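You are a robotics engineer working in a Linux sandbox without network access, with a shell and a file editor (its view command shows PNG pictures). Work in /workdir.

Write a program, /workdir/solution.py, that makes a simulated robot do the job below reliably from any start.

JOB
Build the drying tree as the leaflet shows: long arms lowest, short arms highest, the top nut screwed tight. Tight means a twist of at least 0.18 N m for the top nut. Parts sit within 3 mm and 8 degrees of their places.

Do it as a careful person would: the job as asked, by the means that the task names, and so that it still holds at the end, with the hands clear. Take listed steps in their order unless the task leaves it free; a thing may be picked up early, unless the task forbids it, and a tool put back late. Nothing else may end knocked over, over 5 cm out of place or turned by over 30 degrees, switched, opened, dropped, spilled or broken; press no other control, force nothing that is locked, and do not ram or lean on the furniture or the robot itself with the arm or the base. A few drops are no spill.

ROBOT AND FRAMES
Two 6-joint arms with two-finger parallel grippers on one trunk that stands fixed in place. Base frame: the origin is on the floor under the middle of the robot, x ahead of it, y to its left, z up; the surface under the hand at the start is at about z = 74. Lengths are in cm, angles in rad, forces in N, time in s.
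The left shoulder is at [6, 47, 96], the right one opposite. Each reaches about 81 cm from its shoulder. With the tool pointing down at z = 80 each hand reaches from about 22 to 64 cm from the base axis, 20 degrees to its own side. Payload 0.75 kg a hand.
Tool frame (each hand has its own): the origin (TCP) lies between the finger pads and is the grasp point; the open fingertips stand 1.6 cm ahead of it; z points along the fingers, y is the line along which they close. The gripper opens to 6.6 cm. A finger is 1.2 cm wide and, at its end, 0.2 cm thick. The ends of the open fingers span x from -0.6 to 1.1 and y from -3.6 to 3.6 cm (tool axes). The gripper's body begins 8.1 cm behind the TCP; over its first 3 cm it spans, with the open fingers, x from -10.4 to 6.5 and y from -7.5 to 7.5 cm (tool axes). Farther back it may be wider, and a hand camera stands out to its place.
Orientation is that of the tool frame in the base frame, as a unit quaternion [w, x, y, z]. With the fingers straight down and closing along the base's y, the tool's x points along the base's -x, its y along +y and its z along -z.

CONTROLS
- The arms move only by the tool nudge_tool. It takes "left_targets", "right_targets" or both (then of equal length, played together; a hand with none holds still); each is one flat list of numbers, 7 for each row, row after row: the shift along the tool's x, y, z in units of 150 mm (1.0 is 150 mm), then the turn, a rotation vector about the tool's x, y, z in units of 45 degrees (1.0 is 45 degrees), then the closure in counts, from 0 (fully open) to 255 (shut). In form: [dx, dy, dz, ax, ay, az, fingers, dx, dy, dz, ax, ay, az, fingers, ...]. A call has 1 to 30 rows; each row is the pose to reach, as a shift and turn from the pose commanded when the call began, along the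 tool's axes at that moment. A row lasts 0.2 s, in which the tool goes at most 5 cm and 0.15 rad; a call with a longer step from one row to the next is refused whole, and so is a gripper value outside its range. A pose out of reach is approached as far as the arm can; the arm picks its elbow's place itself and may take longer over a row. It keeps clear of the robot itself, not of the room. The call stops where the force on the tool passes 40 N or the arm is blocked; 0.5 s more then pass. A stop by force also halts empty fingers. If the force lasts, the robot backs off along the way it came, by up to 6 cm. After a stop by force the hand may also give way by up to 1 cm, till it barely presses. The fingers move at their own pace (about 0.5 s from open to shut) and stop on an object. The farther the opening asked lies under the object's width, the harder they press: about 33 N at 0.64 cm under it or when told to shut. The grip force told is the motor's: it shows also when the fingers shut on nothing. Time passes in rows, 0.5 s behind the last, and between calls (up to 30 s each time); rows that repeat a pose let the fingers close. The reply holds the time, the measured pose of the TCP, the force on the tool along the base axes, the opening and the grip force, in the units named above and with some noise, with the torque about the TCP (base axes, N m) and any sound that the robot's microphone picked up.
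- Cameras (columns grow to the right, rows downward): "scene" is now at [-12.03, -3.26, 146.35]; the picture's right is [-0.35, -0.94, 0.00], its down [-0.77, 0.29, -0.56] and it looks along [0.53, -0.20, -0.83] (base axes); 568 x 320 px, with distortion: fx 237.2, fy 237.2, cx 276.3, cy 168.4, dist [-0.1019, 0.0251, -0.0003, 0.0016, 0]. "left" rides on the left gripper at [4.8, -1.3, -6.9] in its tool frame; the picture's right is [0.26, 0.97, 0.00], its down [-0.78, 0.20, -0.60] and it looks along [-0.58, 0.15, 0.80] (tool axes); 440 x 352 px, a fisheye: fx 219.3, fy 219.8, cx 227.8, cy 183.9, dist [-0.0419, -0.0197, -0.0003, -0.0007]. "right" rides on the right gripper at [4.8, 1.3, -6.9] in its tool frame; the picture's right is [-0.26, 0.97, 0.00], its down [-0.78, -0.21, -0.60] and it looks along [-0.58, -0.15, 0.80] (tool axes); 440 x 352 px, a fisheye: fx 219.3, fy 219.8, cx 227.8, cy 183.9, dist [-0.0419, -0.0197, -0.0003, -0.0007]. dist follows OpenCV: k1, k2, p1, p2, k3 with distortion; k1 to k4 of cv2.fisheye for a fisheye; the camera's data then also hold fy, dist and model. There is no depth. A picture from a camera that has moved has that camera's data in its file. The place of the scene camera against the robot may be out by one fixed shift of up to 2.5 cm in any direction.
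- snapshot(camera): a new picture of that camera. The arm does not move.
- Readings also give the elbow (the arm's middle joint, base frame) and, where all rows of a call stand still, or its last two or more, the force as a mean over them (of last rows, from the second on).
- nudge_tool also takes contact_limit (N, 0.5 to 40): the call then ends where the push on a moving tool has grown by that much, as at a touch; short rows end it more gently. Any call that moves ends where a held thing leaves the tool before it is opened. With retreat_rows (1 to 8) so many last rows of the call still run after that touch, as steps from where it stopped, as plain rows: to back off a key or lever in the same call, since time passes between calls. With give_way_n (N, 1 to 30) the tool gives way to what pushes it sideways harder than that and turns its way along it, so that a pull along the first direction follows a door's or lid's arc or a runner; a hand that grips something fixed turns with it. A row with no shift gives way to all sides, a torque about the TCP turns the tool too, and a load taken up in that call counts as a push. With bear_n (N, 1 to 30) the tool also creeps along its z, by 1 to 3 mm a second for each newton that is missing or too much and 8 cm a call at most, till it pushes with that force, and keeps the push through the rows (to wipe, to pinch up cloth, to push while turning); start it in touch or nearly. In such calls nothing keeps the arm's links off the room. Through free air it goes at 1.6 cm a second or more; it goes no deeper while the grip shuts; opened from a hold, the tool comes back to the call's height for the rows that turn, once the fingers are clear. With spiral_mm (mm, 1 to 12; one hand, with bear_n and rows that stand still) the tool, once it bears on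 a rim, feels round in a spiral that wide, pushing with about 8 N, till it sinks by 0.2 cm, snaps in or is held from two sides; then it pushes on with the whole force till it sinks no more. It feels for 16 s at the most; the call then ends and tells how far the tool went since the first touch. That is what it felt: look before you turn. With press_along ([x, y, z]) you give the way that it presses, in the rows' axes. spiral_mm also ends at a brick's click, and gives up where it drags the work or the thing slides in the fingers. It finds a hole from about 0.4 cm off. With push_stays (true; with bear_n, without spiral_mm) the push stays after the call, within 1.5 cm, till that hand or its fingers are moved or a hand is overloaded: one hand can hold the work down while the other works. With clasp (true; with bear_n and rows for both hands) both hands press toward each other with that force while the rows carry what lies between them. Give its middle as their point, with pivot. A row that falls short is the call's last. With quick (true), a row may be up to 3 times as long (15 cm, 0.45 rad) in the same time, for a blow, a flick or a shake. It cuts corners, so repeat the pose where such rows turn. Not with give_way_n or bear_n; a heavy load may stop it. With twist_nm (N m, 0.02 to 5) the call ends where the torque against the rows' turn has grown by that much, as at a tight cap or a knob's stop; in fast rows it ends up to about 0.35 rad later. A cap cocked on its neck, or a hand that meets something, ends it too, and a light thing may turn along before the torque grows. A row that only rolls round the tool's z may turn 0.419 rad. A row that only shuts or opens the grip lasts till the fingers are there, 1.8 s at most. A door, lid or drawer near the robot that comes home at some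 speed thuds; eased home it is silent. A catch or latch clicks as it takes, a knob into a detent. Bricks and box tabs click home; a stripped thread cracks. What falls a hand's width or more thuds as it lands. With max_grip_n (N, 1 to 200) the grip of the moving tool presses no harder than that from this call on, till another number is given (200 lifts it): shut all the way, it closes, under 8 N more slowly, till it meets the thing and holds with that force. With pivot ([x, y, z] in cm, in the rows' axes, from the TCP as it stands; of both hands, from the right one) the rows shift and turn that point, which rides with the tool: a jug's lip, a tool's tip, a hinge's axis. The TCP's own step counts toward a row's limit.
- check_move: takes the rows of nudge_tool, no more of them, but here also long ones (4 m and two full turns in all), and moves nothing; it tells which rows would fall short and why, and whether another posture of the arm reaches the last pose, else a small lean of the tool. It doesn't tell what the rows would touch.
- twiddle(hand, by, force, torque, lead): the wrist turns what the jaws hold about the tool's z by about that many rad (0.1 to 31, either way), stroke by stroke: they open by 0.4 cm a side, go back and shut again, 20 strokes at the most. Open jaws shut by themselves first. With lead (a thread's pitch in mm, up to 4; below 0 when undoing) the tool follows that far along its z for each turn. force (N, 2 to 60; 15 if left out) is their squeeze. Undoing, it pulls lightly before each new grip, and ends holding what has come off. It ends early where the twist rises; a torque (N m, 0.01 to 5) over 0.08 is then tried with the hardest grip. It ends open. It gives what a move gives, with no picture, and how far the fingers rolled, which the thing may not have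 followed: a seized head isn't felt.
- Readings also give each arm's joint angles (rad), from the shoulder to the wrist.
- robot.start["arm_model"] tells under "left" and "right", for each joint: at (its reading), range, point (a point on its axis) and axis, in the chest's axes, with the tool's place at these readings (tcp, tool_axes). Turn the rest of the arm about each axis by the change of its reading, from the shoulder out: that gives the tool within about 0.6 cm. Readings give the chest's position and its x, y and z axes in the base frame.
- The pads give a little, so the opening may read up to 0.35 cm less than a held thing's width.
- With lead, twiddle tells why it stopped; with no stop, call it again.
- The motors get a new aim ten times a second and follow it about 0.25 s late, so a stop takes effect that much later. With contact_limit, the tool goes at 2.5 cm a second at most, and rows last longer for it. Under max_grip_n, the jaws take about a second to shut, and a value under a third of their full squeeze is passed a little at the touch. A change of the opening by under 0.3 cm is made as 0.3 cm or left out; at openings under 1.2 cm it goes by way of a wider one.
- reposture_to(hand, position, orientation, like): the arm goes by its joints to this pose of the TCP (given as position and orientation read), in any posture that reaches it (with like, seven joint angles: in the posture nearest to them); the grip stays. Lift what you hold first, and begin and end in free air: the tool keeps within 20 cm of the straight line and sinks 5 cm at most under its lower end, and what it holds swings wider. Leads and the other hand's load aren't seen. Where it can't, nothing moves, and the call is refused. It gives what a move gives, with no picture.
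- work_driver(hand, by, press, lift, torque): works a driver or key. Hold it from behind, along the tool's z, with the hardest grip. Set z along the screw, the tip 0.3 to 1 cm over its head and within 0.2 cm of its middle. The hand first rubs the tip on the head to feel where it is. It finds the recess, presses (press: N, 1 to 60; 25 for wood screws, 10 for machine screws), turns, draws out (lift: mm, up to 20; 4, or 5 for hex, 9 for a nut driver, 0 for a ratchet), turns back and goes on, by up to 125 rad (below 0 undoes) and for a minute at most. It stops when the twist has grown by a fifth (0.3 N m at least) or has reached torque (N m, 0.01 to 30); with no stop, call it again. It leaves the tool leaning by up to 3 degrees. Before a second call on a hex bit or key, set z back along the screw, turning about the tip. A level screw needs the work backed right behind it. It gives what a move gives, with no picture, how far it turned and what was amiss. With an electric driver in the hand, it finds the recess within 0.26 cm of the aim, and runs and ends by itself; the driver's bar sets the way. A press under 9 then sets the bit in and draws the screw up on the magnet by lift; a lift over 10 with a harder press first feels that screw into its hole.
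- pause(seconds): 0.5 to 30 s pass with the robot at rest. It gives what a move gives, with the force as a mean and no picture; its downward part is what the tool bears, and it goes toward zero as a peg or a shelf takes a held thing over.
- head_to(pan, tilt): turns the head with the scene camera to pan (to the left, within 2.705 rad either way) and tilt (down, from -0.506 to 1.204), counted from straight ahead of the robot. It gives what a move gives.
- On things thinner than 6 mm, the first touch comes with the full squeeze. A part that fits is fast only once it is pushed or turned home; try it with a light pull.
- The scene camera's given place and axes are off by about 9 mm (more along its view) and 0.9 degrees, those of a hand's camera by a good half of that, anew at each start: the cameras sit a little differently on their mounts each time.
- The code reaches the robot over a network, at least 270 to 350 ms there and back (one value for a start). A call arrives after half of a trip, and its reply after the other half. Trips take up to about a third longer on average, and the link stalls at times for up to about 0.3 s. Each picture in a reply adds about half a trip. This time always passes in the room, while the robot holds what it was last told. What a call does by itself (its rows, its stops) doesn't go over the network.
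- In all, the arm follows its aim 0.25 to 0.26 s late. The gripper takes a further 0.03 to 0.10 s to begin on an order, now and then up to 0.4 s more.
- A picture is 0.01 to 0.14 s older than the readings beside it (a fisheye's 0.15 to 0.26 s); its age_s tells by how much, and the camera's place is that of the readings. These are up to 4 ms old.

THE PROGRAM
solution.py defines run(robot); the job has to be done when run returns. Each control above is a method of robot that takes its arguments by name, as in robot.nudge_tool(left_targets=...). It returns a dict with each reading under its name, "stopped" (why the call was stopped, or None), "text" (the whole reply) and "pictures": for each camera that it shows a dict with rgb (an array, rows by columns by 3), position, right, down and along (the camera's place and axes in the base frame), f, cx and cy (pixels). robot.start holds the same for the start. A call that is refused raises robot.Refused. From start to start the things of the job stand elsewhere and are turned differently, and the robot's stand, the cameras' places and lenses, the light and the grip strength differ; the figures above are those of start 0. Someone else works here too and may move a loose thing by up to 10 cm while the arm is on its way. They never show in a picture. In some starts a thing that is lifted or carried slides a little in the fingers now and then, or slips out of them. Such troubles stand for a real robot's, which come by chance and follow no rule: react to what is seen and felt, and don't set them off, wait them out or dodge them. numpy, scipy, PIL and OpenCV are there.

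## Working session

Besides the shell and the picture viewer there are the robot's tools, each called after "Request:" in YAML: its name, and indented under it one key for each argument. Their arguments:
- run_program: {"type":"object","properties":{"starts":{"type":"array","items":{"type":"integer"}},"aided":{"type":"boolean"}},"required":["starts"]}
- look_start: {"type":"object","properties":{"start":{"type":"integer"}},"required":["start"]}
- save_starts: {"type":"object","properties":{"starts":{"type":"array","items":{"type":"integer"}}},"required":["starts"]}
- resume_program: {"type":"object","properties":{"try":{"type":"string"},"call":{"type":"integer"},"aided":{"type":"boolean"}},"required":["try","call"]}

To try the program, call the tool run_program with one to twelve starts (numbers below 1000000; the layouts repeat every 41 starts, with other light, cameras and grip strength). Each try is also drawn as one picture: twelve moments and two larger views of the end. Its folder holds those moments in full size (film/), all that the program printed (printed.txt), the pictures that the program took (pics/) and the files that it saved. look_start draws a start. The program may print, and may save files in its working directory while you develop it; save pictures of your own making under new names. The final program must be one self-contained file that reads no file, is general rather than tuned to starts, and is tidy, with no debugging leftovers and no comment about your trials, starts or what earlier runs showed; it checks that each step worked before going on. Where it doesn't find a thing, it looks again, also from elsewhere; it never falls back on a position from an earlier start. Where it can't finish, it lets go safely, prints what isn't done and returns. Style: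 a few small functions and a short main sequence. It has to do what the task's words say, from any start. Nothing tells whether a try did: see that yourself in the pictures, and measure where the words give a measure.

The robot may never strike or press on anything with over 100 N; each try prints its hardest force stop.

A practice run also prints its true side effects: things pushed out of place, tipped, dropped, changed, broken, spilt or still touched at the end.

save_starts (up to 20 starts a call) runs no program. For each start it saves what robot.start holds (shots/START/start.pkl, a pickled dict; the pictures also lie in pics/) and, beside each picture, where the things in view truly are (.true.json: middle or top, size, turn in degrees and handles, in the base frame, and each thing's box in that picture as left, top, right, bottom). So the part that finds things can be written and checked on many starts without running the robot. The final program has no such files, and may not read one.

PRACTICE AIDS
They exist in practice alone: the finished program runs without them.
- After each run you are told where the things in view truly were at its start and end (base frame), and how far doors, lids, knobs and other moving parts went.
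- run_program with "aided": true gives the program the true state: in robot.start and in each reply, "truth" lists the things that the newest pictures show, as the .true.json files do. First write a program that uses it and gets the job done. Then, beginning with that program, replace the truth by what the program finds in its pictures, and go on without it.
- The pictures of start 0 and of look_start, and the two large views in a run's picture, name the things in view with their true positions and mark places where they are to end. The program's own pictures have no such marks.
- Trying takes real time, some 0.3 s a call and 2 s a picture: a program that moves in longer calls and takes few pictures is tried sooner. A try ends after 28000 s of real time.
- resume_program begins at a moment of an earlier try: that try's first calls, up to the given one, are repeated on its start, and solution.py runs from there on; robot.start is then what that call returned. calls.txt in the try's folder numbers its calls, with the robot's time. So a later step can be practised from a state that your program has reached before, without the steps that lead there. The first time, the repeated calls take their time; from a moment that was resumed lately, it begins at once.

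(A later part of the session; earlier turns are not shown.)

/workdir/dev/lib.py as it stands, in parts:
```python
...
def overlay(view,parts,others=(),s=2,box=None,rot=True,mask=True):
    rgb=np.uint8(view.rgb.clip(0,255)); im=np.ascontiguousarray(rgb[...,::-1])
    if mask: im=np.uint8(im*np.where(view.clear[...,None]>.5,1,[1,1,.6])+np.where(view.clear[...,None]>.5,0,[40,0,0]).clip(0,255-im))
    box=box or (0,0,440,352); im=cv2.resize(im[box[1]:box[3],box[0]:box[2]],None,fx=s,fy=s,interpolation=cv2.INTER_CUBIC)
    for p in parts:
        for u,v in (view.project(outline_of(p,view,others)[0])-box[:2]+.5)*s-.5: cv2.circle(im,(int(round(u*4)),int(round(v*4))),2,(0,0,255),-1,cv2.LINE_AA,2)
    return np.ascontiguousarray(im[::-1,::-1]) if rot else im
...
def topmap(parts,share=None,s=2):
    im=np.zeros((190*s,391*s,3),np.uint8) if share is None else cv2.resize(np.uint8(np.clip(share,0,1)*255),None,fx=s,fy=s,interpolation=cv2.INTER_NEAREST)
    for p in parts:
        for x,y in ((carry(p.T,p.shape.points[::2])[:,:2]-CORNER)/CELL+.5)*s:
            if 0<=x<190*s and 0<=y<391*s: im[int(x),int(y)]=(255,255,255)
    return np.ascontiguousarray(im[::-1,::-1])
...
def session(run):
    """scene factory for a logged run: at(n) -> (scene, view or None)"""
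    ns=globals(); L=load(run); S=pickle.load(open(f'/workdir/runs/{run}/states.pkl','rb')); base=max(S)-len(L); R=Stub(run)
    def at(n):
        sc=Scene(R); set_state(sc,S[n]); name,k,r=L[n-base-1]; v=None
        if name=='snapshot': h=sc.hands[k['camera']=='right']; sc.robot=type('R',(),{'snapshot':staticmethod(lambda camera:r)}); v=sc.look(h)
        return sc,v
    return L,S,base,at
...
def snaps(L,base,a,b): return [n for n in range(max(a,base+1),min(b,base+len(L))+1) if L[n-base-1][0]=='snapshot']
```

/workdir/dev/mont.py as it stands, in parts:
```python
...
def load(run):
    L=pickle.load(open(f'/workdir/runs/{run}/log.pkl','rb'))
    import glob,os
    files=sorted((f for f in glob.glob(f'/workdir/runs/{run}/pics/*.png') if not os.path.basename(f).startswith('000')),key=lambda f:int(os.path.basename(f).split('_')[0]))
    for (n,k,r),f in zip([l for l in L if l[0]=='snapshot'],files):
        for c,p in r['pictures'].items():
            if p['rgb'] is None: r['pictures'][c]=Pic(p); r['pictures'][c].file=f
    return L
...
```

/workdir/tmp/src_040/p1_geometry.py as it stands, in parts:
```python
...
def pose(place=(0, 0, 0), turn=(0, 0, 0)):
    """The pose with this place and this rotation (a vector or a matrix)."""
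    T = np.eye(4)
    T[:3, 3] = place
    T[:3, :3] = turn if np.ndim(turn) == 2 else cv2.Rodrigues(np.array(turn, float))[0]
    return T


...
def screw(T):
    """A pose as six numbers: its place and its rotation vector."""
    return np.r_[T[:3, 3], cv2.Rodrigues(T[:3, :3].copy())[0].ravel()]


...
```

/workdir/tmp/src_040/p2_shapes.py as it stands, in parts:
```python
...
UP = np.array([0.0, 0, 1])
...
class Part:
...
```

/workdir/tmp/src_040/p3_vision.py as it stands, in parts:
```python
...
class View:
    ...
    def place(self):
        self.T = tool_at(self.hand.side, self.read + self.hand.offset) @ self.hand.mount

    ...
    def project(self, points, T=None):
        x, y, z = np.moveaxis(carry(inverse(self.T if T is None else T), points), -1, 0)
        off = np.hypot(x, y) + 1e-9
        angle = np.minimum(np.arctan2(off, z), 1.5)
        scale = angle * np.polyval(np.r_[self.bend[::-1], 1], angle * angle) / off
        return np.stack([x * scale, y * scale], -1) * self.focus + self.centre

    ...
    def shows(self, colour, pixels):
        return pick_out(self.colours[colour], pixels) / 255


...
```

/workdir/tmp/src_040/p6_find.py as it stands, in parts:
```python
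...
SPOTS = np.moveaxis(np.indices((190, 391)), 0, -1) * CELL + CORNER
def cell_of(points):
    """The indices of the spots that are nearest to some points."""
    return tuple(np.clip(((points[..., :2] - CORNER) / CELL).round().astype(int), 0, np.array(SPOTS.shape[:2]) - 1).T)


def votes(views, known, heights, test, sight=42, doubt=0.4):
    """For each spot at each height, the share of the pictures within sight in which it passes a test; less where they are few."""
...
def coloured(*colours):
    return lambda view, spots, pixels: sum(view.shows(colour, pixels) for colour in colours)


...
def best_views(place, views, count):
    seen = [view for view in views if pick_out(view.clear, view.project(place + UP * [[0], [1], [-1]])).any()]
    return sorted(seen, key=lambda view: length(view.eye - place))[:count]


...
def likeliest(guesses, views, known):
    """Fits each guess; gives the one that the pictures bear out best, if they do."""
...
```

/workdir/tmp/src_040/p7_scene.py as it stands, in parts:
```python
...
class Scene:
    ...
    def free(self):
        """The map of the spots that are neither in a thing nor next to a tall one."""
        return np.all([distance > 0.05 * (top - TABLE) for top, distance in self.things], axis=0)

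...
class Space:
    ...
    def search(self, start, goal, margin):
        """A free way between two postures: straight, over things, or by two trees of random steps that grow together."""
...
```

View /workdir/runs/040_start64/film.png

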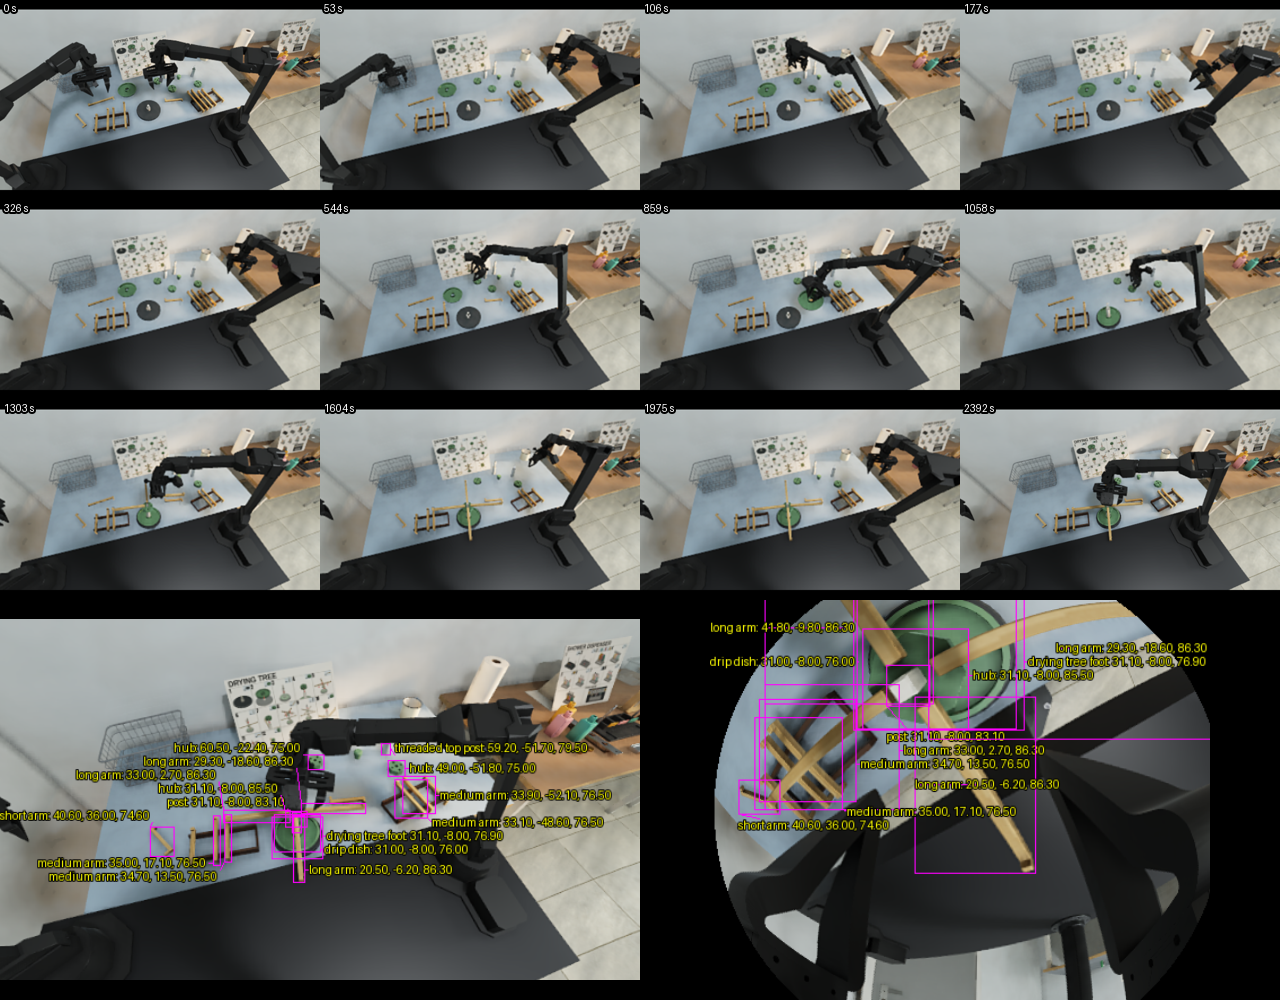

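```bash
cd /workdir && head -3 runs/040_start64/trace.txt; cat src/p6_find.py; cat dev/resurvey.py
```

```text
[158|401s|186c] surveyed, missing {'post': 1, 'top post': 1}
[158|401s|186c] 1 foot
[158|401s|188c]   site [31.12 -7.87  0.61] from [36.52 -9.3   0.52]


# ------------------------------------------------------------------ finding the parts on the table

CELL, CORNER = 0.4, np.array([16.0, -78.0])
SPOTS = np.moveaxis(np.indices((190, 391)), 0, -1) * CELL + CORNER


def cell_of(points):
    """The indices of the spots that are nearest to some points."""
    return tuple(np.clip(((points[..., :2] - CORNER) / CELL).round().astype(int), 0, np.array(SPOTS.shape[:2]) - 1).T)


def votes(views, known, heights, test, sight=42, doubt=0.4):
    """For each spot at each height, the share of the pictures within sight in which it passes a test; less where they are few."""
    yes, asked = np.zeros((2, len(heights), *SPOTS.shape[:2]))
    for view in views:
        mask, near = view.without(known).clear * (view.colours["black"] < 127), length(SPOTS - view.eye[:2]) < sight
        for k, height in enumerate(heights):
            spots = layer(TABLE + height, SPOTS[near])
            pixels = view.project(spots)
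            weight = pick_out(mask, pixels) * np.minimum(1, (30 / length(spots - view.eye)) ** 2)
            seen, passed = weight > 0, np.zeros(len(spots))
            passed[seen] = test(view, spots[seen], pixels[seen])
            yes[k][near] += weight * passed
            asked[k][near] += weight
    return yes / (asked + doubt)


def coloured(*colours):
    return lambda view, spots, pixels: sum(view.shows(colour, pixels) for colour in colours)


def flanked(way, view, spots, pixels):
    """The test for the axis of a post that points some way: it is grey, with an edge on either side."""
    side = view.project(spots + 1.3 * unit(np.cross(way, spots - view.eye))) - pixels
    step = [length(pick_out(view.rgb, pixels + out + 1.7 * unit(out)) - pick_out(view.rgb, pixels + out - 1.7 * unit(out)))
            for out in (side, -side)]
    return np.sqrt(ramp(step[0], 3, 14) * ramp(step[1], 3, 14)) * view.shows("metal", pixels)


def peaks(share, size, least):
    smooth = ndimage.gaussian_filter(share, size / CELL)
    top = (smooth == ndimage.maximum_filter(smooth, int(3 / CELL))) & (smooth > least)
    return SPOTS[top][np.argsort(-smooth[top])]


def bars(share, heights):
    """The straight runs, longest first, in a volume of votes: their two ends."""
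    level, *cell = np.nonzero(share > 0.62)
    points, chance = np.c_[SPOTS[tuple(cell)], TABLE + heights[level]], np.random.default_rng(0)

    def run(start, way):
        along = (points - start) @ way
        near = np.flatnonzero(length(points - start - along[:, None] * way) < 0.6)
        near = near[np.argsort(along[near])]
        return max(np.split(near, np.flatnonzero(np.diff(along[near]) > 1.0) + 1), key=len)

    while len(points) > 30:
        pairs = points[chance.integers(len(points), size=(1500, 2))]
        pairs = pairs[abs(length(pairs[:, 1] - pairs[:, 0]) - 10) < 6][:150]
        best = max((run(a, unit(b - a)) for a, b in pairs), key=len, default=[])
        if len(best) < 30:
            return
        for _ in range(2):
            middle = points[best].mean(0)
            way = np.linalg.svd(points[best] - middle, full_matrices=False)[2][0]
            best = run(middle, way)
        along = (points - middle) @ way
        first, last = along[best].min(), along[best].max()
        yield middle + first * way, middle + last * way
        points = points[length(points - middle - along.clip(first, last)[:, None] * way) > 1.1]


def best_views(place, views, count):
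    seen = [view for view in views if pick_out(view.clear, view.project(place + UP * [[0], [1], [-1]])).any()]
    return sorted(seen, key=lambda view: length(view.eye - place))[:count]


@cache
def core_of(kind):
    """Points along the middle of an arm's bar, peg and tip."""
    long = SHAPES[kind].high[0, 0]
    return np.array([(x, 0, 0.6) for x in np.arange(-0.3, long - 0.2, 0.3)] + [(0, 0, -z) for z in np.arange(0.3, 1.6, 0.15)]
                    + [(long - 0.46, 0, z) for z in (1.45, 1.6, 1.75)])


def filled(arms, views):
    """For each arm, how much of its core is wood in the pictures; seeing the table there, or being under it, counts against it."""
    cores = [carry(arm.T, core_of(arm.kind)) for arm in arms]
    points = np.vstack(cores)
    wood, table = np.zeros((2, len(points)))
    for view in views:
        pixels = view.project(points)
        weight = pick_out(view.clear, pixels) * np.minimum(1, (30 / length(points - view.eye)) ** 2)
        wood += weight * view.shows("wood", pixels)
        table += weight * (view.shows("pale", pixels) + view.shows("dark", pixels) - view.shows("black", pixels)).clip(0, 1)
    score = ((wood - 3 * table) / (wood + table + 0.5)).clip(-1.5) - 2 * ramp(points[:, 2], TABLE, TABLE - 0.5)
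    return np.add.reduceat(score, np.cumsum([0, *map(len, cores[:-1])]))


def arms_along(middle, way, views):
    """The likeliest ways in which an arm lies along a line."""
    side, found = unit(np.cross(UP, way)), []
    for kind, flip, roll in itertools.product(ARMS, (0, np.pi), np.arange(8) * np.pi / 4):
        T = pose(middle, np.c_[way, side, np.cross(way, side)]) @ spin(2, flip) @ spin(0, roll)
        arms = [Part(kind, T @ pose((slide - SHAPES[kind].middle[0], 0, -0.6))) for slide in np.arange(-11, 12) * 0.3]
        if arms[11].skin[:, 2].min() > TABLE - 0.9:
            found.append(max(zip(filled(arms, views), arms), key=lambda pair: pair[0]))
    return [arm for _, arm in sorted(found, key=lambda pair: -pair[0])]


def apart(part, others):
    return Bulk(others).distance(carry(part.T, part.shape.inner)).min() > -0.1


def likeliest(guesses, views, known):
    """Fits each guess; gives the one that the pictures bear out best, if they do."""
    def merit(guess, reaches, view_leeway):
        its_views = [copy(view) for view in views]
        fit([guess], its_views, [resting_leeway(guess)], view_leeway, known, reaches)
        good, seen, _ = support(guess, its_views, known)
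        wood = filled([guess], its_views)[0] if "arm" in guess.kind else 0
        guess.share = good / max(seen, 150) * ("arm" not in guess.kind or wood > 0.72 * len(core_of(guess.kind)))
        return good - 0.45 * seen + 25 * wood

    if guesses:
        views = best_views(guesses[0].middle, views, 8)
        guesses = sorted(guesses, key=lambda guess: -merit(guess, (6, 3), []))[:3]
        best = max(guesses, key=lambda guess: merit(guess, (3, 2, 1.5), [VIEW_LEEWAY / 3] * len(views)))
        if best.share > 0.45 and apart(best, known):
            return best


def blobs(shape, views, known, free):
    """The spots on a free part of the table at which the pictures show a shape's colour."""
    return peaks(free * votes(views, known, [shape.high[0, -1] / 2], coloured(shape.colour))[0], 0.55 * shape.high[0, 0], 0.35)[:8]


def upright(kinds, views, known, free):
    """For each spot at which a part of these kinds, all of one colour, may stand: some guesses."""
    shape = SHAPES[kinds[0]]
    if "post" in kinds[0]:
        seeds = peaks(free * votes(views, known, (1.5, 4, 6.5), partial(flanked, UP)).mean(0), 0.2, 0.3)[:14]
    else:
        seeds = blobs(shape, views, known, free)
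    for seed in seeds:
        yield [Part(kind, pose((*seed, TABLE), yaw * UP)) for kind in kinds for yaw in np.arange(max(shape.turns, 1)) * np.pi / 8]


def toppled(kinds, views, known, free):
    """For each spot at which a part of these kinds, all of one colour, may have come to lie: some guesses."""
    yaws, slides = np.arange(12) * np.pi / 12, (-2.4, -1.2, 0, 1.2, 2.4) if "post" in kinds[0] else (-1, 0, 1)
    if "post" in kinds[0]:
        ways = [spin(2, yaw)[:3, 0] for yaw in yaws]
        shares = [votes(views, known, [1.3], partial(flanked, way))[0] for way in ways]
        shares = np.mean([[ndimage.shift(share, far * way[:2] / CELL, order=1) for far in range(-3, 4)]
                          for share, way in zip(shares, ways)], axis=1)
        seeds = [(seed, yaws[shares[(..., *cell_of(seed))].argmax()] + np.array([0, np.pi]))
                 for seed in peaks(free * shares.max(0), 0.2, 0.3)[:10]]
    else:
        seeds = [(seed, 2 * yaws) for seed in blobs(SHAPES[kinds[0]], views, known, free)]
    for seed, its_yaws in seeds:
        lying = [(kind, pose((slide - carry(rest, SHAPES[kind].inner[0])[0], 0, 0)) @ rest @ spin(2, roll))
                 for kind in kinds for rest in rests(kind)[1:] for slide in slides for roll in (0, np.pi / 4)[:1 + SHAPES[kind].turns]]
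        yield [Part(kind, pose((*seed, 0), yaw * UP) @ T) for kind, T in lying for yaw in its_yaws]


def round_parts(guesses, views, known):
    """The parts that the pictures bear out, one at the most from each list of guesses, the surest first."""
    found = []
    for part in sorted(filter(None, (likeliest(some, views, known) for some in guesses)), key=lambda part: -part.share):
        if part.share > 0.52 and apart(part, found):
            found.append(part)
    return found


def lying_arms(views, known):
    """The arms along the runs of wood in the pictures; an arm's ends are sought anew till its bar stays where it is."""
    heights = np.arange(0.3, 5.4, 0.5)
    for first, last in bars(votes(views, known, heights, coloured("wood")), heights):
        near = [copy(view) for view in best_views((first + last) / 2, views, 9)]
        for arm in arms_along((first + last) / 2, unit(last - first), near)[:1]:
            fit([arm], near, [leeway(0.5, 0.1)], [VIEW_LEEWAY / 3] * len(near), known, (7, 4, 2.5))
            for count in (5, 3, 3, 3):
                before = arm
                arm = likeliest(arms_along(carry(arm.T, (arm.shape.middle[0], 0, 0.6)), arm.T[:3, 0], near)[:count], views, known)
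                if arm is None or arm.kind == before.kind and abs(arm.skin - before.skin).max() < 0.25:
                    break
            yield from filter(None, [arm])


def missing(parts):
    return Counter(ORDER) - Counter(part.kind for part in parts)


def find_parts(views, known, free=True, groups=("foot", "dish", "hub", "nut", "post", "arm", "arm"), stances=(upright,)):
    """Adds to the known parts those of the missing ones that the pictures show."""
    for group in groups:
        if kinds := [kind for kind in missing(known) if group in kind]:
            guesses = (some for stance in stances for some in stance(kinds, views, known, free))
            for part in lying_arms(views, known) if group == "arm" else round_parts(guesses, views, known):
                if part.kind in missing(known):
                    known.append(part)
                if not set(kinds) & set(missing(known)):
                    break


def obstacles(views, parts):
    """The racks, and the tall things at the back of the table, each as its top and a map of the distance to it."""
    def patches(share, size, region):
        return ndimage.binary_opening((ndimage.gaussian_filter(share, size / 20) > 0.58) & region, np.ones((size, size)))

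    x, y = np.moveaxis(SPOTS, -1, 0)
    rails = patches(votes(views, parts, [1.4], coloured("rack"))[0], 2, (20 < x) & (x < 60) & (abs(y) < 70))
    (groups, count), racks = ndimage.label(ndimage.binary_dilation(rails, np.ones((27, 7)))), np.zeros(x.shape, np.uint8)
    for group in range(1, count + 1):
        cv2.fillConvexPoly(racks, cv2.convexHull(np.argwhere(rails & (groups == group))[:, ::-1]), 1)
    foreign, mesh = (votes(views, parts, [0], coloured(colour), 62, 0.05)[0] for colour in ("foreign", "mesh"))
    groups, count = ndimage.label(patches(foreign, 9, x > 60) | patches(np.maximum(foreign, mesh), 23, x > 58))
    edged = 1 + np.flatnonzero(ndimage.mean(mesh, groups, np.arange(count) + 1) > 0.15)  # a patch of sunlight is smooth
    return [(TABLE + top, CELL * ndimage.distance_transform_edt(cells == 0))
            for top, cells in ((2.0, racks), (30, np.isin(groups, edged) | (x > 84)))]


def unexplained(views, known):
    """Spots at and near which the pictures show wood or green plastic that is no known part."""
    share = ndimage.maximum_filter(votes(views, known, (0.8, 2.4), coloured("wood", "green")).max(0), int(4 / CELL))
    spots = SPOTS[::5, ::5][share[::5, ::5] > 0.6]
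    return layer(TABLE + 2, spots[(20 < spots[:, 0]) & (abs(spots[:, 1]) < 74)])
"""replays survey() on the logged pictures of runs"""
exec(open('/workdir/dev/lib.py').read())
import re,os
def resurvey(run,verbose=False):
    global look_round
    L,S,base,at=session(run); f=f'/workdir/runs/{run}/trace.txt'
    end=int(re.search(r'\[(\d+)\|.*surveyed',open(f).read()).group(1)) if os.path.exists(f) else len(L)
    ns=snaps(L,base,1,end); sides=[L[n-1][1]['camera'] for n in ns]
    cuts=[0]+[k for k in range(1,len(ns)) if sides[k]=='left' and sides[k-1]=='right']+[len(ns)]
    rounds=[ns[a:b] for a,b in zip(cuts,cuts[1:])]; sc=Scene(Stub(run)); used=[]
    def look_round(scene,*a):
        out=[]; used.append(dict(missing(scene.parts)))
        for n in (rounds.pop(0) if rounds else []):
            s=Scene(Stub(run)); set_state(s,S[n]); k=L[n-1][1]['camera']=='right'
            out.append(View(L[n-1][2]['pictures'][sc.hands[k].side],sc.hands[k],s.hands[1-k].balls()))
        return out
    survey(sc); old=at(end)[0]
    return sc,old,used
if __name__=='__main__':
    if os.environ.get('V'):
        _l=likeliest
        def likeliest(g,v,k):
            a=screw(g[0].T)[:2] if g else 0; r=_l(g,v,k)
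            if g and 'arm' not in g[0].kind: print('   ',g[0].kind,a,screw(g[0].T)[:2],[round(x.share,2) for x in g if hasattr(x,'share')][:4],r is not None,[np.degrees(h.offset).round(1) for h in {x.hand:0 for x in v}] if g[0].kind=='dish' else '')
            return r
    for run in sys.argv[1:]:
        t=time.time(); sc,old,used=resurvey(run)
        far=max(min(length(p.middle-q.middle) for q in sc.parts+[Part(p.kind,np.eye(4))] if q.kind==p.kind) for p in old.parts)
        print(run,'rounds',len(used),'first missing',[k for k in ('foot','dish','hub') if k in used[1]],'missing',dict(missing(sc.parts)),f'moved {far:.2f} {time.time()-t:.0f}s',flush=True)
        pickle.dump(([(p.kind,p.T) for p in sc.parts],[(h.offset,h.mount,h.white,h.vivid) for h in sc.hands],None,sc.things),open(f'/workdir/tmp/det_{run}.pkl','wb'))
```

```bash
cd /workdir && cat src/p3_vision.py; cat dev/lib.py | head -70
```

```text
# ------------------------------------------------------------------ pictures

FINGER_OUTLINE = np.array([[2.2, 3.5, -5.4], [1.517, 1.638, -1.65], [0.91, 0, 1.745],
                           [-0.091, -0.048, 1.582], [-2.033, 0.502, -3.65], [-3.2, 0.85, -7]])


def camera_pose(picture):
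    u, _, v = np.linalg.svd(np.c_[picture["right"], picture["down"], picture["along"]])
    return pose(picture["position"], u @ v)


def pick_out(image, pixels):
    pixels = np.asarray(pixels, np.float32)
    flat = np.r_[pixels.reshape(-1, 2), np.zeros((-pixels[..., 0].size % 1024 + 1024, 2), np.float32)].reshape(-1, 1024, 2)
    values = cv2.remap(image, flat, None, cv2.INTER_LINEAR).reshape(-1, *image.shape[2:])
    return values[:pixels[..., 0].size].reshape(pixels.shape[:-1] + image.shape[2:])


def ramp(value, start, end):
    return np.clip((value - start) / (end - start), 0, 1)


class View:
    """One picture of a hand's fisheye camera, with the pose that it was taken from."""

    def __init__(self, picture, hand, balls=()):
        self.hand, self.width, self.balls, self.jaw = hand, hand.width, balls, None
        self.read = joints_for(hand.side, camera_pose(picture) @ inverse(hand.stated_mount))
        self.rgb = cv2.GaussianBlur(picture["rgb"].astype(np.float32), (0, 0), 0.6)
        self.focus, self.centre = np.array([picture["f"], picture["fy"]]), np.array([picture["cx"], picture["cy"]])
        self.bend = np.array(picture["dist"], float)
        self.place()

    def place(self):
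        self.T = tool_at(self.hand.side, self.read + self.hand.offset) @ self.hand.mount

    @property
    def eye(self):
        return self.T[:3, 3]

    def project(self, points, T=None):
        x, y, z = np.moveaxis(carry(inverse(self.T if T is None else T), points), -1, 0)
        off = np.hypot(x, y) + 1e-9
        angle = np.minimum(np.arctan2(off, z), 1.5)
        scale = angle * np.polyval(np.r_[self.bend[::-1], 1], angle * angle) / off
        return np.stack([x * scale, y * scale], -1) * self.focus + self.centre

    def onto(self, pixels, height):
        """Where the rays through some pixels meet a level plane."""
        flat = cv2.fisheye.undistortPoints(((pixels - self.centre) / self.focus)[None], np.eye(3), self.bend)[0]
        rays = layer(1, flat) @ self.T[:3, :3].T
        return self.eye + rays * ((height - self.eye[2]) / np.minimum(rays[:, 2], -1e-3))[:, None]

    def fingers(self, steps=12):
        """The outlines of the two fingers in the tool's frame."""
        outline = np.vstack([np.linspace(a, b, steps) for a, b in zip(FINGER_OUTLINE, FINGER_OUTLINE[1:])])
        return [(outline + [0, self.width / 2, 0]) * [1, sign, 1] for sign in (1, -1)]

    @cached_property
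    def clear(self):
        """1 where the picture shows the room, 0 where it shows the robot or nothing."""
        return self.past_fingers((1, -1))

    def past_fingers(self, sides):
        rows, columns = np.indices(self.rgb.shape[:2])
        clear = np.uint8(np.hypot(columns - self.centre[0], rows - self.centre[1]) < 0.97 * self.focus[0])
        for sign in sides:
            outline = np.r_[self.fingers()[sign < 0], np.linspace([-3.2, 6 * sign, -8], [2.2, 9 * sign, -6], 8)]
            cv2.fillPoly(clear, [np.int32(self.project(outline, self.hand.mount).round())], 0)
        for *middle, radius in self.balls:
            size = self.focus[0] * (radius + 0.25) / max(length(middle - self.eye), radius)
            cv2.circle(clear, np.int32(self.project(middle)), int(size), 0, -1)
        return cv2.erode(clear, np.ones((5, 5)), borderValue=0).astype(np.float32)

    def sees(self, points):
        """Which points neither the robot nor a mask hides; a finger hides nothing on the camera's side of its pad."""
        pixels = self.project(points)
        between = abs(points[:, 1]) < self.width / 2 + 0.15
        return (pick_out(self.clear, pixels) > 0.99) | (self.jaw is not None and between & (pick_out(self.jaw, pixels) > 0.99))

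    def without(self, parts):
        """The same picture with some parts masked out."""
        view = copy(self)
        view.clear = self.clear.copy()
        for part in parts:
            piece = part.shape.solid * 100 + (part.shape.points[:, 0] // 3 if "arm" in part.kind else 0)
            for k in np.unique(piece):
                outline = cv2.convexHull(np.int32(self.project(carry(part.T, part.shape.points[piece == k])).round()))
                cv2.drawContours(view.clear, [outline], 0, 0, -1)
                cv2.drawContours(view.clear, [outline], 0, 0, 5)
        return view

    def riding(self):
        """The same picture, placed in the tool's frame; in the shade of the fingers, a part may have any colour."""
        view = self.without([])
        view.T, view.jaw = self.hand.mount, self.past_fingers([sign for sign in (1, -1) if sign * self.hand.mount[1, 3] > self.width / 2])
        view.colours = {name: np.maximum(share, self.colours["shade"]) for name, share in self.colours.items()}
        return view

    @cached_property
    def colours(self):
        """How well each pixel fits each colour, judged against the colour of the table."""
        red, green, blue = np.moveaxis(np.log((self.rgb + 8) / (self.hand.white + 8)), -1, 0)
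        warm, leafy, light = (red - blue) / self.hand.vivid, (green - (red + blue) / 2) / self.hand.vivid, (red + green + blue) / 3
        maps = {"green": ramp(leafy - 0.12 * warm.clip(0), 0.08, 0.18),
                "wood": ramp(warm, 0.24, 0.42) * ramp(light, -1.6, -1.2) * ramp(leafy + 0.02 * ramp(light, -0.3, 0), 0, 0.04),
                "rack": ramp(warm, 0.16, 0.3) * ramp(light, -0.5, -0.8) * ramp(leafy, 0.02, -0.01)}
        grey = 1 - np.maximum.reduce(list(maps.values()))
        maps.update(dark=grey * ramp(light, -0.3, -0.5), pale=grey * ramp(light, -0.9, -0.6), black=grey * ramp(light, -1.0, -1.2))
        maps["metal"] = np.maximum(maps["pale"], 0.8 * (1 - maps["wood"]) * (1 - maps["black"]))  # it mirrors what is near
        maps["shade"] = 0.8 * ramp(light, -0.9, -1.2)
        maps["foreign"] = np.maximum(ramp(warm, 0.05, 0.12), ramp(light, -0.35, -0.55)) * (1 - maps["green"])
        maps["mesh"] = ramp(cv2.GaussianBlur(abs(light - cv2.GaussianBlur(light, (0, 0), 2)).clip(0, 0.06), (0, 0), 3), 0.012, 0.025)
        return {name: np.uint8(255 * share) for name, share in maps.items()}

    def shows(self, colour, pixels):
        return pick_out(self.colours[colour], pixels) / 255


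# ------------------------------------------------------------------ fitting parts to pictures

def outline_of(part, view, others=()):
    """The edge samples that the camera sees: place, outward normal, direction, whether it is a silhouette, and weight."""
    shape, eye = part.shape, carry(inverse(part.T), view.eye)
    sight = eye - shape.points
    front, next_front = (sight * shape.face).sum(1) > 0, (sight * shape.next_face).sum(1) > 0
    seen = np.flatnonzero(np.where(shape.rounded, front != next_front, front | next_front))
    normal = unit(np.cross(sight[seen], shape.along[seen]))
    corner, silhouette = (shape.face + shape.next_face)[seen], (front != next_front)[seen]
    normal *= np.sign((normal * corner).sum(1))[:, None]
    points, turn = carry(part.T, shape.points[seen]), part.T[:3, :3].T
    hidden = Bulk([part]).hides(points, view.eye, -0.02)
    hidden[np.arange(len(seen)), shape.solid[seen]] = False
    keep = ~hidden.any(1) & view.sees(points)
    keep[keep] = ~Bulk([other for other in others if other is not part]).hides(points[keep], view.eye, 0.05).any(1)
    points += shape.eased[seen] * (np.where(silhouette[:, None], normal, unit(corner)) - corner) @ turn
    return points[keep], normal[keep] @ turn, shape.along[seen][keep] @ turn, silhouette[keep], shape.weight[seen][keep]


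def edges_near(part, view, others, reach):
    """Looks for the part's edges within so many pixels: samples, normals, misses (cm), pixels per cm, trust and more."""
    points, normal, along, silhouette, weight = outline_of(part, view, others)
    pixels = view.project(points)
    outward = (view.project(points + 0.01 * normal) - pixels) / 0.01
    steps = np.arange(-reach - 2, reach + 2.1, 0.5)
    line = pixels[:, None] + steps[:, None] * unit(outward)[:, None]
    onward = (view.project(points + 0.01 * along) - pixels) / 0.01
    profile = sum(pick_out(view.rgb, line + k * unit(onward)[:, None]) for k in (-1, 0, 1)) / 3
    slope = length(profile[:, 2:] - profile[:, :-2])
    before, peak, after = slope[:, 2:-4], slope[:, 3:-3], slope[:, 4:-2]
    own = view.shows("pale" if part.kind == "foot" else part.shape.colour, line)
    if part.kind == "foot":
        own = np.where((carry(inverse(part.T), points)[:, 2] > 1.1)[:, None], own, view.shows("dark", line))
    inside, outside = own[:, 1:-7], own[:, 7:-1] * silhouette[:, None]
    score = (np.sqrt(peak) * (peak >= before) * (peak >= after) * np.exp(-0.7 * (steps[4:-4] / reach) ** 2)
             * (0.1 + inside) * (1 - 0.5 * outside))
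    best = np.arange(len(points)), score.argmax(1)
    found = steps[4:-4][best[1]] + 0.25 * (before - after)[best] / np.minimum((before - 2 * peak + after)[best], -1e-6)
    trust = ramp(peak[best], 3, 14) * inside[best] * (score[best] > 0)
    return points, normal, found / length(outward), length(outward), trust, silhouette, weight * ramp(length(onward), 0, 16)


def leeway(shift, turn, axes=np.eye(3)):
    """How far a pose may be off along and about some axes, as a covariance in the base frame."""
    spread = np.kron(np.eye(2), axes) * np.r_[np.broadcast_to(shift, 3), np.broadcast_to(turn, 3)]
    return spread @ spread.T


def tied(parts, about, together, play=1.0):
    """The leeway of some parts that move about a point nearly as one."""
    levers = np.vstack([np.eye(6) - np.kron([[0, 1], [0, 0]], np.cross(np.eye(3), part.middle - about)) for part in parts])
    return levers @ together @ levers.T + block_diag(*[leeway(0.03 * play, 0.015 * play)] * len(parts))


def nudged(T, about, step):
    return pose(about + step[:3], step[3:]) @ pose(-about) @ T


def fit(parts, views, part_leeway, view_leeway, others=(), reaches=(6, 4, 2.5, 1.5, 1.5)):
    """Moves parts and views within their leeway till the edges agree; gives how the views were moved.

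    A part may look a third of a pixel fatter or slimmer than it is, which must not be taken for its distance.
    """
    prior = np.linalg.inv(block_diag(*part_leeway, *(view_leeway or [leeway(1e-4, 1e-5)] * len(views))))
    moved = np.zeros(len(prior))
    for reach in reaches:
        terms = []
        for (i, part), (j, view) in itertools.product(enumerate(parts), enumerate(views, len(parts))):
            points, normal, miss, scale, trust, silhouette, weight = edges_near(part, view, others, reach)
            rows = np.c_[normal, np.cross(points - part.middle, normal), -normal, -np.cross(points - view.eye, normal)]
            terms.append((np.r_[6 * i:6 * i + 6, 6 * j:6 * j + 6], rows * scale[:, None], miss * scale, trust * weight, silhouette))
        step = np.zeros(len(prior))
        for softness in (reach, reach / 2, reach / 3, reach / 4):
            matrix, pull = prior.copy(), -prior @ moved
            for index, rows, miss, trust, silhouette in terms:
                weight = trust / (1 + ((miss - rows @ step[index]) / softness) ** 2)
                weighted = rows.T * weight - np.outer(rows.T @ (weight * silhouette), weight * silhouette) / (weight @ silhouette + 9)
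                matrix[np.ix_(index, index)] += weighted @ rows
                pull[index] += weighted @ miss
            step = np.linalg.solve(matrix, pull)
        moved += step
        for thing, about, its_step in zip([*parts, *views], [p.middle for p in parts] + [v.eye for v in views],
                                          step.reshape(-1, 6)):
            thing.T = nudged(thing.T, about, its_step)
    return moved[6 * len(parts):]


def support(part, views, others=()):
    """How many of the part's edge samples the pictures bear out, how many they should show, and the weighed balance of the two."""
    total = np.zeros(3)
    for view in views:
        _, _, miss, scale, trust, _, weight = edges_near(part, view, others, 2)
        off = abs(miss * scale)
        total += trust @ ramp(off, 1.4, 0.7), len(trust), weight @ (trust * ramp(off, 1.9, 0.9) - 0.35)
    return total


VIEW_LEEWAY = leeway(0.15, 0.005)  # what the joints' offsets leave unexplained of a camera's pose
CLOSE_LEEWAY = leeway(0.02, 0.002)  # the same between pictures that are taken a few cm apart


class Trial:
    """Some parts as they are fitted from guessed poses, and how well the pictures then bear them out."""

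    def __init__(self, parts, poses, views, its_leeway, others, reach, view_leeway=CLOSE_LEEWAY):
        self.parts, taken_from = [Part(part.kind, T) for part, T in zip(parts, poses)], [view.T for view in views]
        others = [other for other in others if other not in parts] + self.parts
        fit(self.parts, views, [its_leeway], [view_leeway] * len(views), others, [r for r in (12, 9, 6, 4, 2.5, 1.5, 1.5) if r <= reach])
        good, seen, merits = np.transpose([support(part, views, others) for part in self.parts])
        self.merit, self.share, self.shares = merits.sum() / len(views), good.sum() / max(seen.sum(), 40), good / seen.clip(40)
        good, seen, _ = support(self.parts[0], views[-1:], others)
        self.still_there = good > 0.28 * seen - 5
        for view, T in zip(views, taken_from):
            view.T = T


def refit(parts, views, its_leeway, others=(), lookalikes=(), guesses=(), doubt=3, **options):
    """The best fit of some parts: from where they are, from moves that hardly change their looks and, at need, from others."""
    def tried(move, reach, its_doubt):
        trial = Trial(parts, [move @ part.T for part in parts], views, its_leeway, others, reach, **options)
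        trial.merit -= its_doubt
        return trial

    trials = [tried(np.eye(4), 4, 0), tried(np.eye(4), 12, 1), *(tried(move, 9, doubt) for move in lookalikes)]
    share = max(trial.share for trial in trials)
    if share < 0.65:
        trials += [trial for move in guesses if (trial := tried(move, 9, 2 * doubt)).share > share + 0.12]
    return max(trials, key=lambda trial: trial.merit)
import glob,pickle,sys,time
sys.path.insert(0,'/workdir/dev')
from mont import load,mont,crop
for _f in sorted(glob.glob('/workdir/src/p[1-9]*.py')): exec(compile(open(_f).read(),_f,'exec'))
np.set_printoptions(suppress=True,linewidth=200,precision=2)
class Stub:
    def __init__(s,run): s.start=pickle.load(open(f'/workdir/runs/{run}/start.pkl','rb'))
def overlay(view,parts,others=(),s=2,box=None,rot=True,mask=True):
    rgb=np.uint8(view.rgb.clip(0,255)); im=np.ascontiguousarray(rgb[...,::-1])
    if mask: im=np.uint8(im*np.where(view.clear[...,None]>.5,1,[1,1,.6])+np.where(view.clear[...,None]>.5,0,[40,0,0]).clip(0,255-im))
    box=box or (0,0,440,352); im=cv2.resize(im[box[1]:box[3],box[0]:box[2]],None,fx=s,fy=s,interpolation=cv2.INTER_CUBIC)
    for p in parts:
        for u,v in (view.project(outline_of(p,view,others)[0])-box[:2]+.5)*s-.5: cv2.circle(im,(int(round(u*4)),int(round(v*4))),2,(0,0,255),-1,cv2.LINE_AA,2)
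    return np.ascontiguousarray(im[::-1,::-1]) if rot else im
NAMES={'drying tree foot':'foot','drip dish':'dish','threaded top post':'top post','top nut':'nut'}
def truth_of(L):
    T={}
    for n,k,r in L:
        for t in r.get('truth',[]): T[(t['name'],tuple(t['centre']))]=t
    return list(T.values())
def survey_views(run):
    L=load(run); R=Stub(run); hands=[Hand(R,s) for s in ('left','right')]
    pics=[(hands[k['camera']=='right'],r['pictures'][k['camera']]) for n,k,r in L if n=='snapshot' and k['camera']!='scene']
    for h in hands:
        vs=[View(p,h) for g,p in pics if g is h]; h.white,h.vivid=palette(vs); h.mount=true_mount(vs)
    return L,hands,[View(p,h) for h,p in pics]
def truth_parts(L,kinds=('foot','dish','hub','post','top post','nut')):
    out=[]
    for t in truth_of(L):
        k=NAMES.get(t['name'],t['name'])
        if k in kinds: out.append(Part(k,pose([*t['centre'][:2],TABLE],(0,0,np.radians(t['yaw'])))))
    return out
def topmap(parts,share=None,s=2):
    im=np.zeros((190*s,391*s,3),np.uint8) if share is None else cv2.resize(np.uint8(np.clip(share,0,1)*255),None,fx=s,fy=s,interpolation=cv2.INTER_NEAREST)
    for p in parts:
        for x,y in ((carry(p.T,p.shape.points[::2])[:,:2]-CORNER)/CELL+.5)*s:
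            if 0<=x<190*s and 0<=y<391*s: im[int(x),int(y)]=(255,255,255)
    return np.ascontiguousarray(im[::-1,::-1])
def compare(P,L):
    out=[]
    for t in truth_of(L):
        k=NAMES.get(t['name'],t['name']); c=[p for p in P if p.kind==k]
        if k not in SHAPES: continue
        if not c: out.append(f'MISSING {k}'); continue
        p=min(c,key=lambda p:length(p.middle-t['centre'])); d=p.middle-t['centre']; tilt=np.degrees(np.arccos(np.clip(p.T[2,2],-1,1)))
        yaw=(np.degrees(np.arctan2(p.T[1,0],p.T[0,0]))-t['yaw']-45*('post' in k)); per=360/max(p.shape.turns,1); yaw=(yaw+per/2)%per-per/2 if p.shape.turns else 0
        if length(d[:2])>1.8 or abs(d[2])>.35 or abs(tilt-t['tilt'])>8 or abs(yaw)>7: out.append(f"BAD {k} {t['centre']} d={d} tilt {tilt:.0f}/{t['tilt']} yaw {yaw:.0f}")
    return out
def session(run):
    """scene factory for a logged run: at(n) -> (scene, view or None)"""
    ns=globals(); L=load(run); S=pickle.load(open(f'/workdir/runs/{run}/states.pkl','rb')); base=max(S)-len(L); R=Stub(run)
    def at(n):
        sc=Scene(R); set_state(sc,S[n]); name,k,r=L[n-base-1]; v=None
        if name=='snapshot': h=sc.hands[k['camera']=='right']; sc.robot=type('R',(),{'snapshot':staticmethod(lambda camera:r)}); v=sc.look(h)
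        return sc,v
    return L,S,base,at
exec(open('/workdir/dev/t0.py').read())
_s=open('/workdir/dev/logbot.py').read(); exec(_s[:_s.index('_look = Scene.look')])
def surveyed(run):
    L,hands,views=survey_views(run); S=pickle.load(open(f'/workdir/runs/{run}/states.pkl','rb')); st=S[max(S)]
    for h,d in zip(hands,st['hands']): h.offset=d['offset']
    for v in views: v.place()
    return L,hands,views,[Part(*p) for p in st['parts']]
def shot(v,parts=(),others=(),held=None,box=(130,90,330,290),s=3,label=''):
    im=overlay(v,parts,others,s=s,box=box,mask=False); H,W=im.shape[:2]
    if held:
        for u,w in (v.inside.project(outline_of(held,v.inside)[0])-box[:2]+.5)*s-.5: cv2.circle(im,(W-1-int(round(u)),H-1-int(round(w))),1,(255,0,0),-1)
    cv2.putText(im,str(label),(4,20),0,.7,(0,255,255),2); return im
def snaps(L,base,a,b): return [n for n in range(max(a,base+1),min(b,base+len(L))+1) if L[n-base-1][0]=='snapshot']
```

```bash
cd /workdir && cat > tmp/y1.py <<'E'
exec(open('/workdir/dev/lib.py').read())
L,S,base,at=session('040_start64')
sc,_=at(158); views=[]
for n in snaps(L,base,1,158):
    s,v=at(n); v.hand=sc.hands[v.hand.side=='right']; v.__dict__.pop('colours',None); v.place(); v.n=n; views.append(v)
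print([(h.white,h.vivid) for h in sc.hands])
T=[Part('post',pose((66.1,-38.1,74),np.radians(-91+45)*UP)),Part('top post',pose((59.2,-51.7,74),np.radians(-73+45)*UP))]
ims=[]
for p in T:
    vs=best_views(p.middle,views,8)
    print(p.kind,'free',sc.free[cell_of(p.middle)],'votes',votes(views,sc.parts,(1.5,4,6.5),partial(flanked,UP))[(...,*cell_of(p.middle))])
    g=Part(p.kind,p.T); r=likeliest([g],views,sc.parts); print(r is not None,g.share,screw(g.T))
    for v in vs[:6]:
        c=v.project(p.middle).astype(int).clip(60,[380,292]); ims.append(overlay(v,[],s=2,box=(c[0]-60,c[1]-60,c[0]+60,c[1]+60),mask=False))
top=topmap(sc.parts+T,np.dstack([sc.free*.4,votes(views,sc.parts,(1.5,4,6.5),partial(flanked,UP)).mean(0),votes(views,sc.parts,[0],coloured('foreign'),62,.05)[0]]))
m=np.vstack([np.hstack(ims[:6]),np.hstack(ims[6:])]); top=np.pad(top,((0,0),(0,m.shape[1]-top.shape[1]),(0,0)))
cv2.imwrite('/workdir/tmp/a.png',np.vstack([m,top]))
E
python3 tmp/y1.py
```

```text
[(array([143.87, 162.44, 174.52], dtype=float32), np.float32(0.8905039)), (array([150.61, 162.49, 171.09], dtype=float32), np.float32(0.94828784))]
post free False votes [0.75 0.75 0.57]
True 0.6822016659083303 [ 66.2  -38.33  74.    -0.    -0.    -0.86]
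top post free False votes [0.88 0.84 0.87]
True 0.790903117513025 [ 59.43 -51.88  74.01  -0.     0.    -0.49]
```

View /workdir/tmp/a.png

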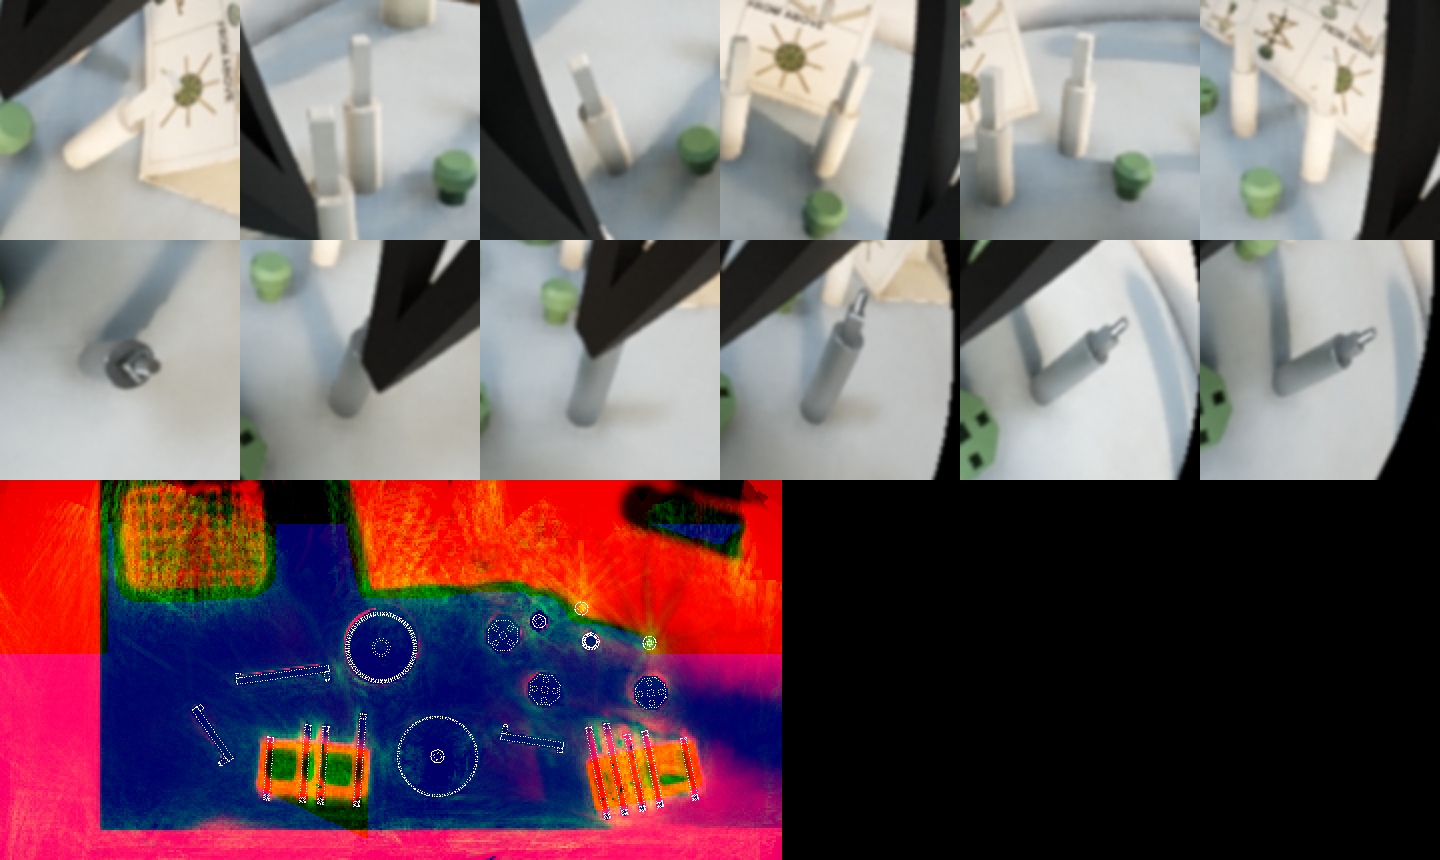

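```bash
cd /workdir && mkdir -p tmp/maps && cat > dev/maps.py <<'E'
"""caches vote maps of a run's survey"""
exec(open('/workdir/dev/lib.py').read())
import re,os
def survey_of(run):
    L,S,base,at=session(run); f=f'/workdir/runs/{run}/trace.txt'
    end=int(re.search(r'\[(\d+)\|.*surveyed',open(f).read()).group(1)) if os.path.exists(f) else len(L)
    sc,_=at(end); views=[]
    for n in snaps(L,base,1,end):
        s,v=at(n); v.hand=sc.hands[v.hand.side=='right']; v.__dict__.pop('colours',None); v.place(); v.n=n; views.append(v)
    return sc,views
if __name__=='__main__':
  for run in sys.argv[1:]:
    sc,views=survey_of(run); views=views[:38]; few=[p for p in sc.parts if p.kind in ('foot','dish','hub')]
    M={(k,c):votes(views,P,[0],coloured(c),62,.05)[0].astype(np.float32) for k,P in (('few',few),('all',sc.parts)) for c in ('foreign','mesh')}
    for k,P in (('few',few),('all',sc.parts)): M[k,'both']=votes(views,P,[0],lambda v,s,p:v.shows('foreign',p)*v.shows('mesh',p),62,.05)[0].astype(np.float32)
    pickle.dump((M,[(p.kind,p.T) for p in sc.parts],sc.things),open(f'/workdir/tmp/maps/{run}.pkl','wb'))
E
export OMP_NUM_THREADS=1; ls runs | grep -E '^(037|038|039|040)' | timeout 570 xargs -P2 -n3 python3 dev/maps.py; ls tmp/maps | wc -l
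```

```text
34
```

```bash
cd /workdir && cat > tmp/y2.py <<'E'
exec(open('/workdir/dev/lib.py').read())
x,y=np.moveaxis(SPOTS,-1,0)
def old(foreign,mesh,both):
    def patches(share, size, region): return ndimage.binary_opening((ndimage.gaussian_filter(share, size / 20) > 0.58) & region, np.ones((size, size)))
    groups, count = ndimage.label(patches(foreign, 9, x > 60) | patches(np.maximum(foreign, mesh), 23, x > 58))
    return np.isin(groups,1 + np.flatnonzero(ndimage.mean(mesh, groups, np.arange(count) + 1) > 0.15))|(x>84)
exec(open('/workdir/tmp/rule.py').read()) if len(sys.argv)>3 else None
fs=sorted(glob.glob('/workdir/tmp/maps/*.pkl'))[int(sys.argv[1]):int(sys.argv[2])]; ims=[]
for f in fs:
    M,P,things=pickle.load(open(f,'rb')); P=[Part(*p) for p in P]; k=sys.argv[3] if len(sys.argv)>3 else 'few'
    F,E,B=(M[k,c] for c in ('foreign','mesh','both')); m=(rule if len(sys.argv)>3 else old)(F,E,B)
    im=np.dstack([0*F,E,F]); im[m&~ndimage.binary_erosion(m,iterations=1)]=(1,0.3,0)
    im=topmap(P,im,s=1)[:112].copy(); cv2.putText(im,f.split('/')[-1][:-4],(2,108),0,.45,(255,255,0),1); ims.append(np.pad(im,((0,3),(0,3),(0,0))))
ims+=[0*ims[0]]*(-len(ims)%4)
cv2.imwrite('/workdir/tmp/a.png',np.vstack([np.hstack(ims[i:i+4]) for i in range(0,len(ims),4)]))
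E
python3 tmp/y2.py 0 36
```

```text
(no output)
```

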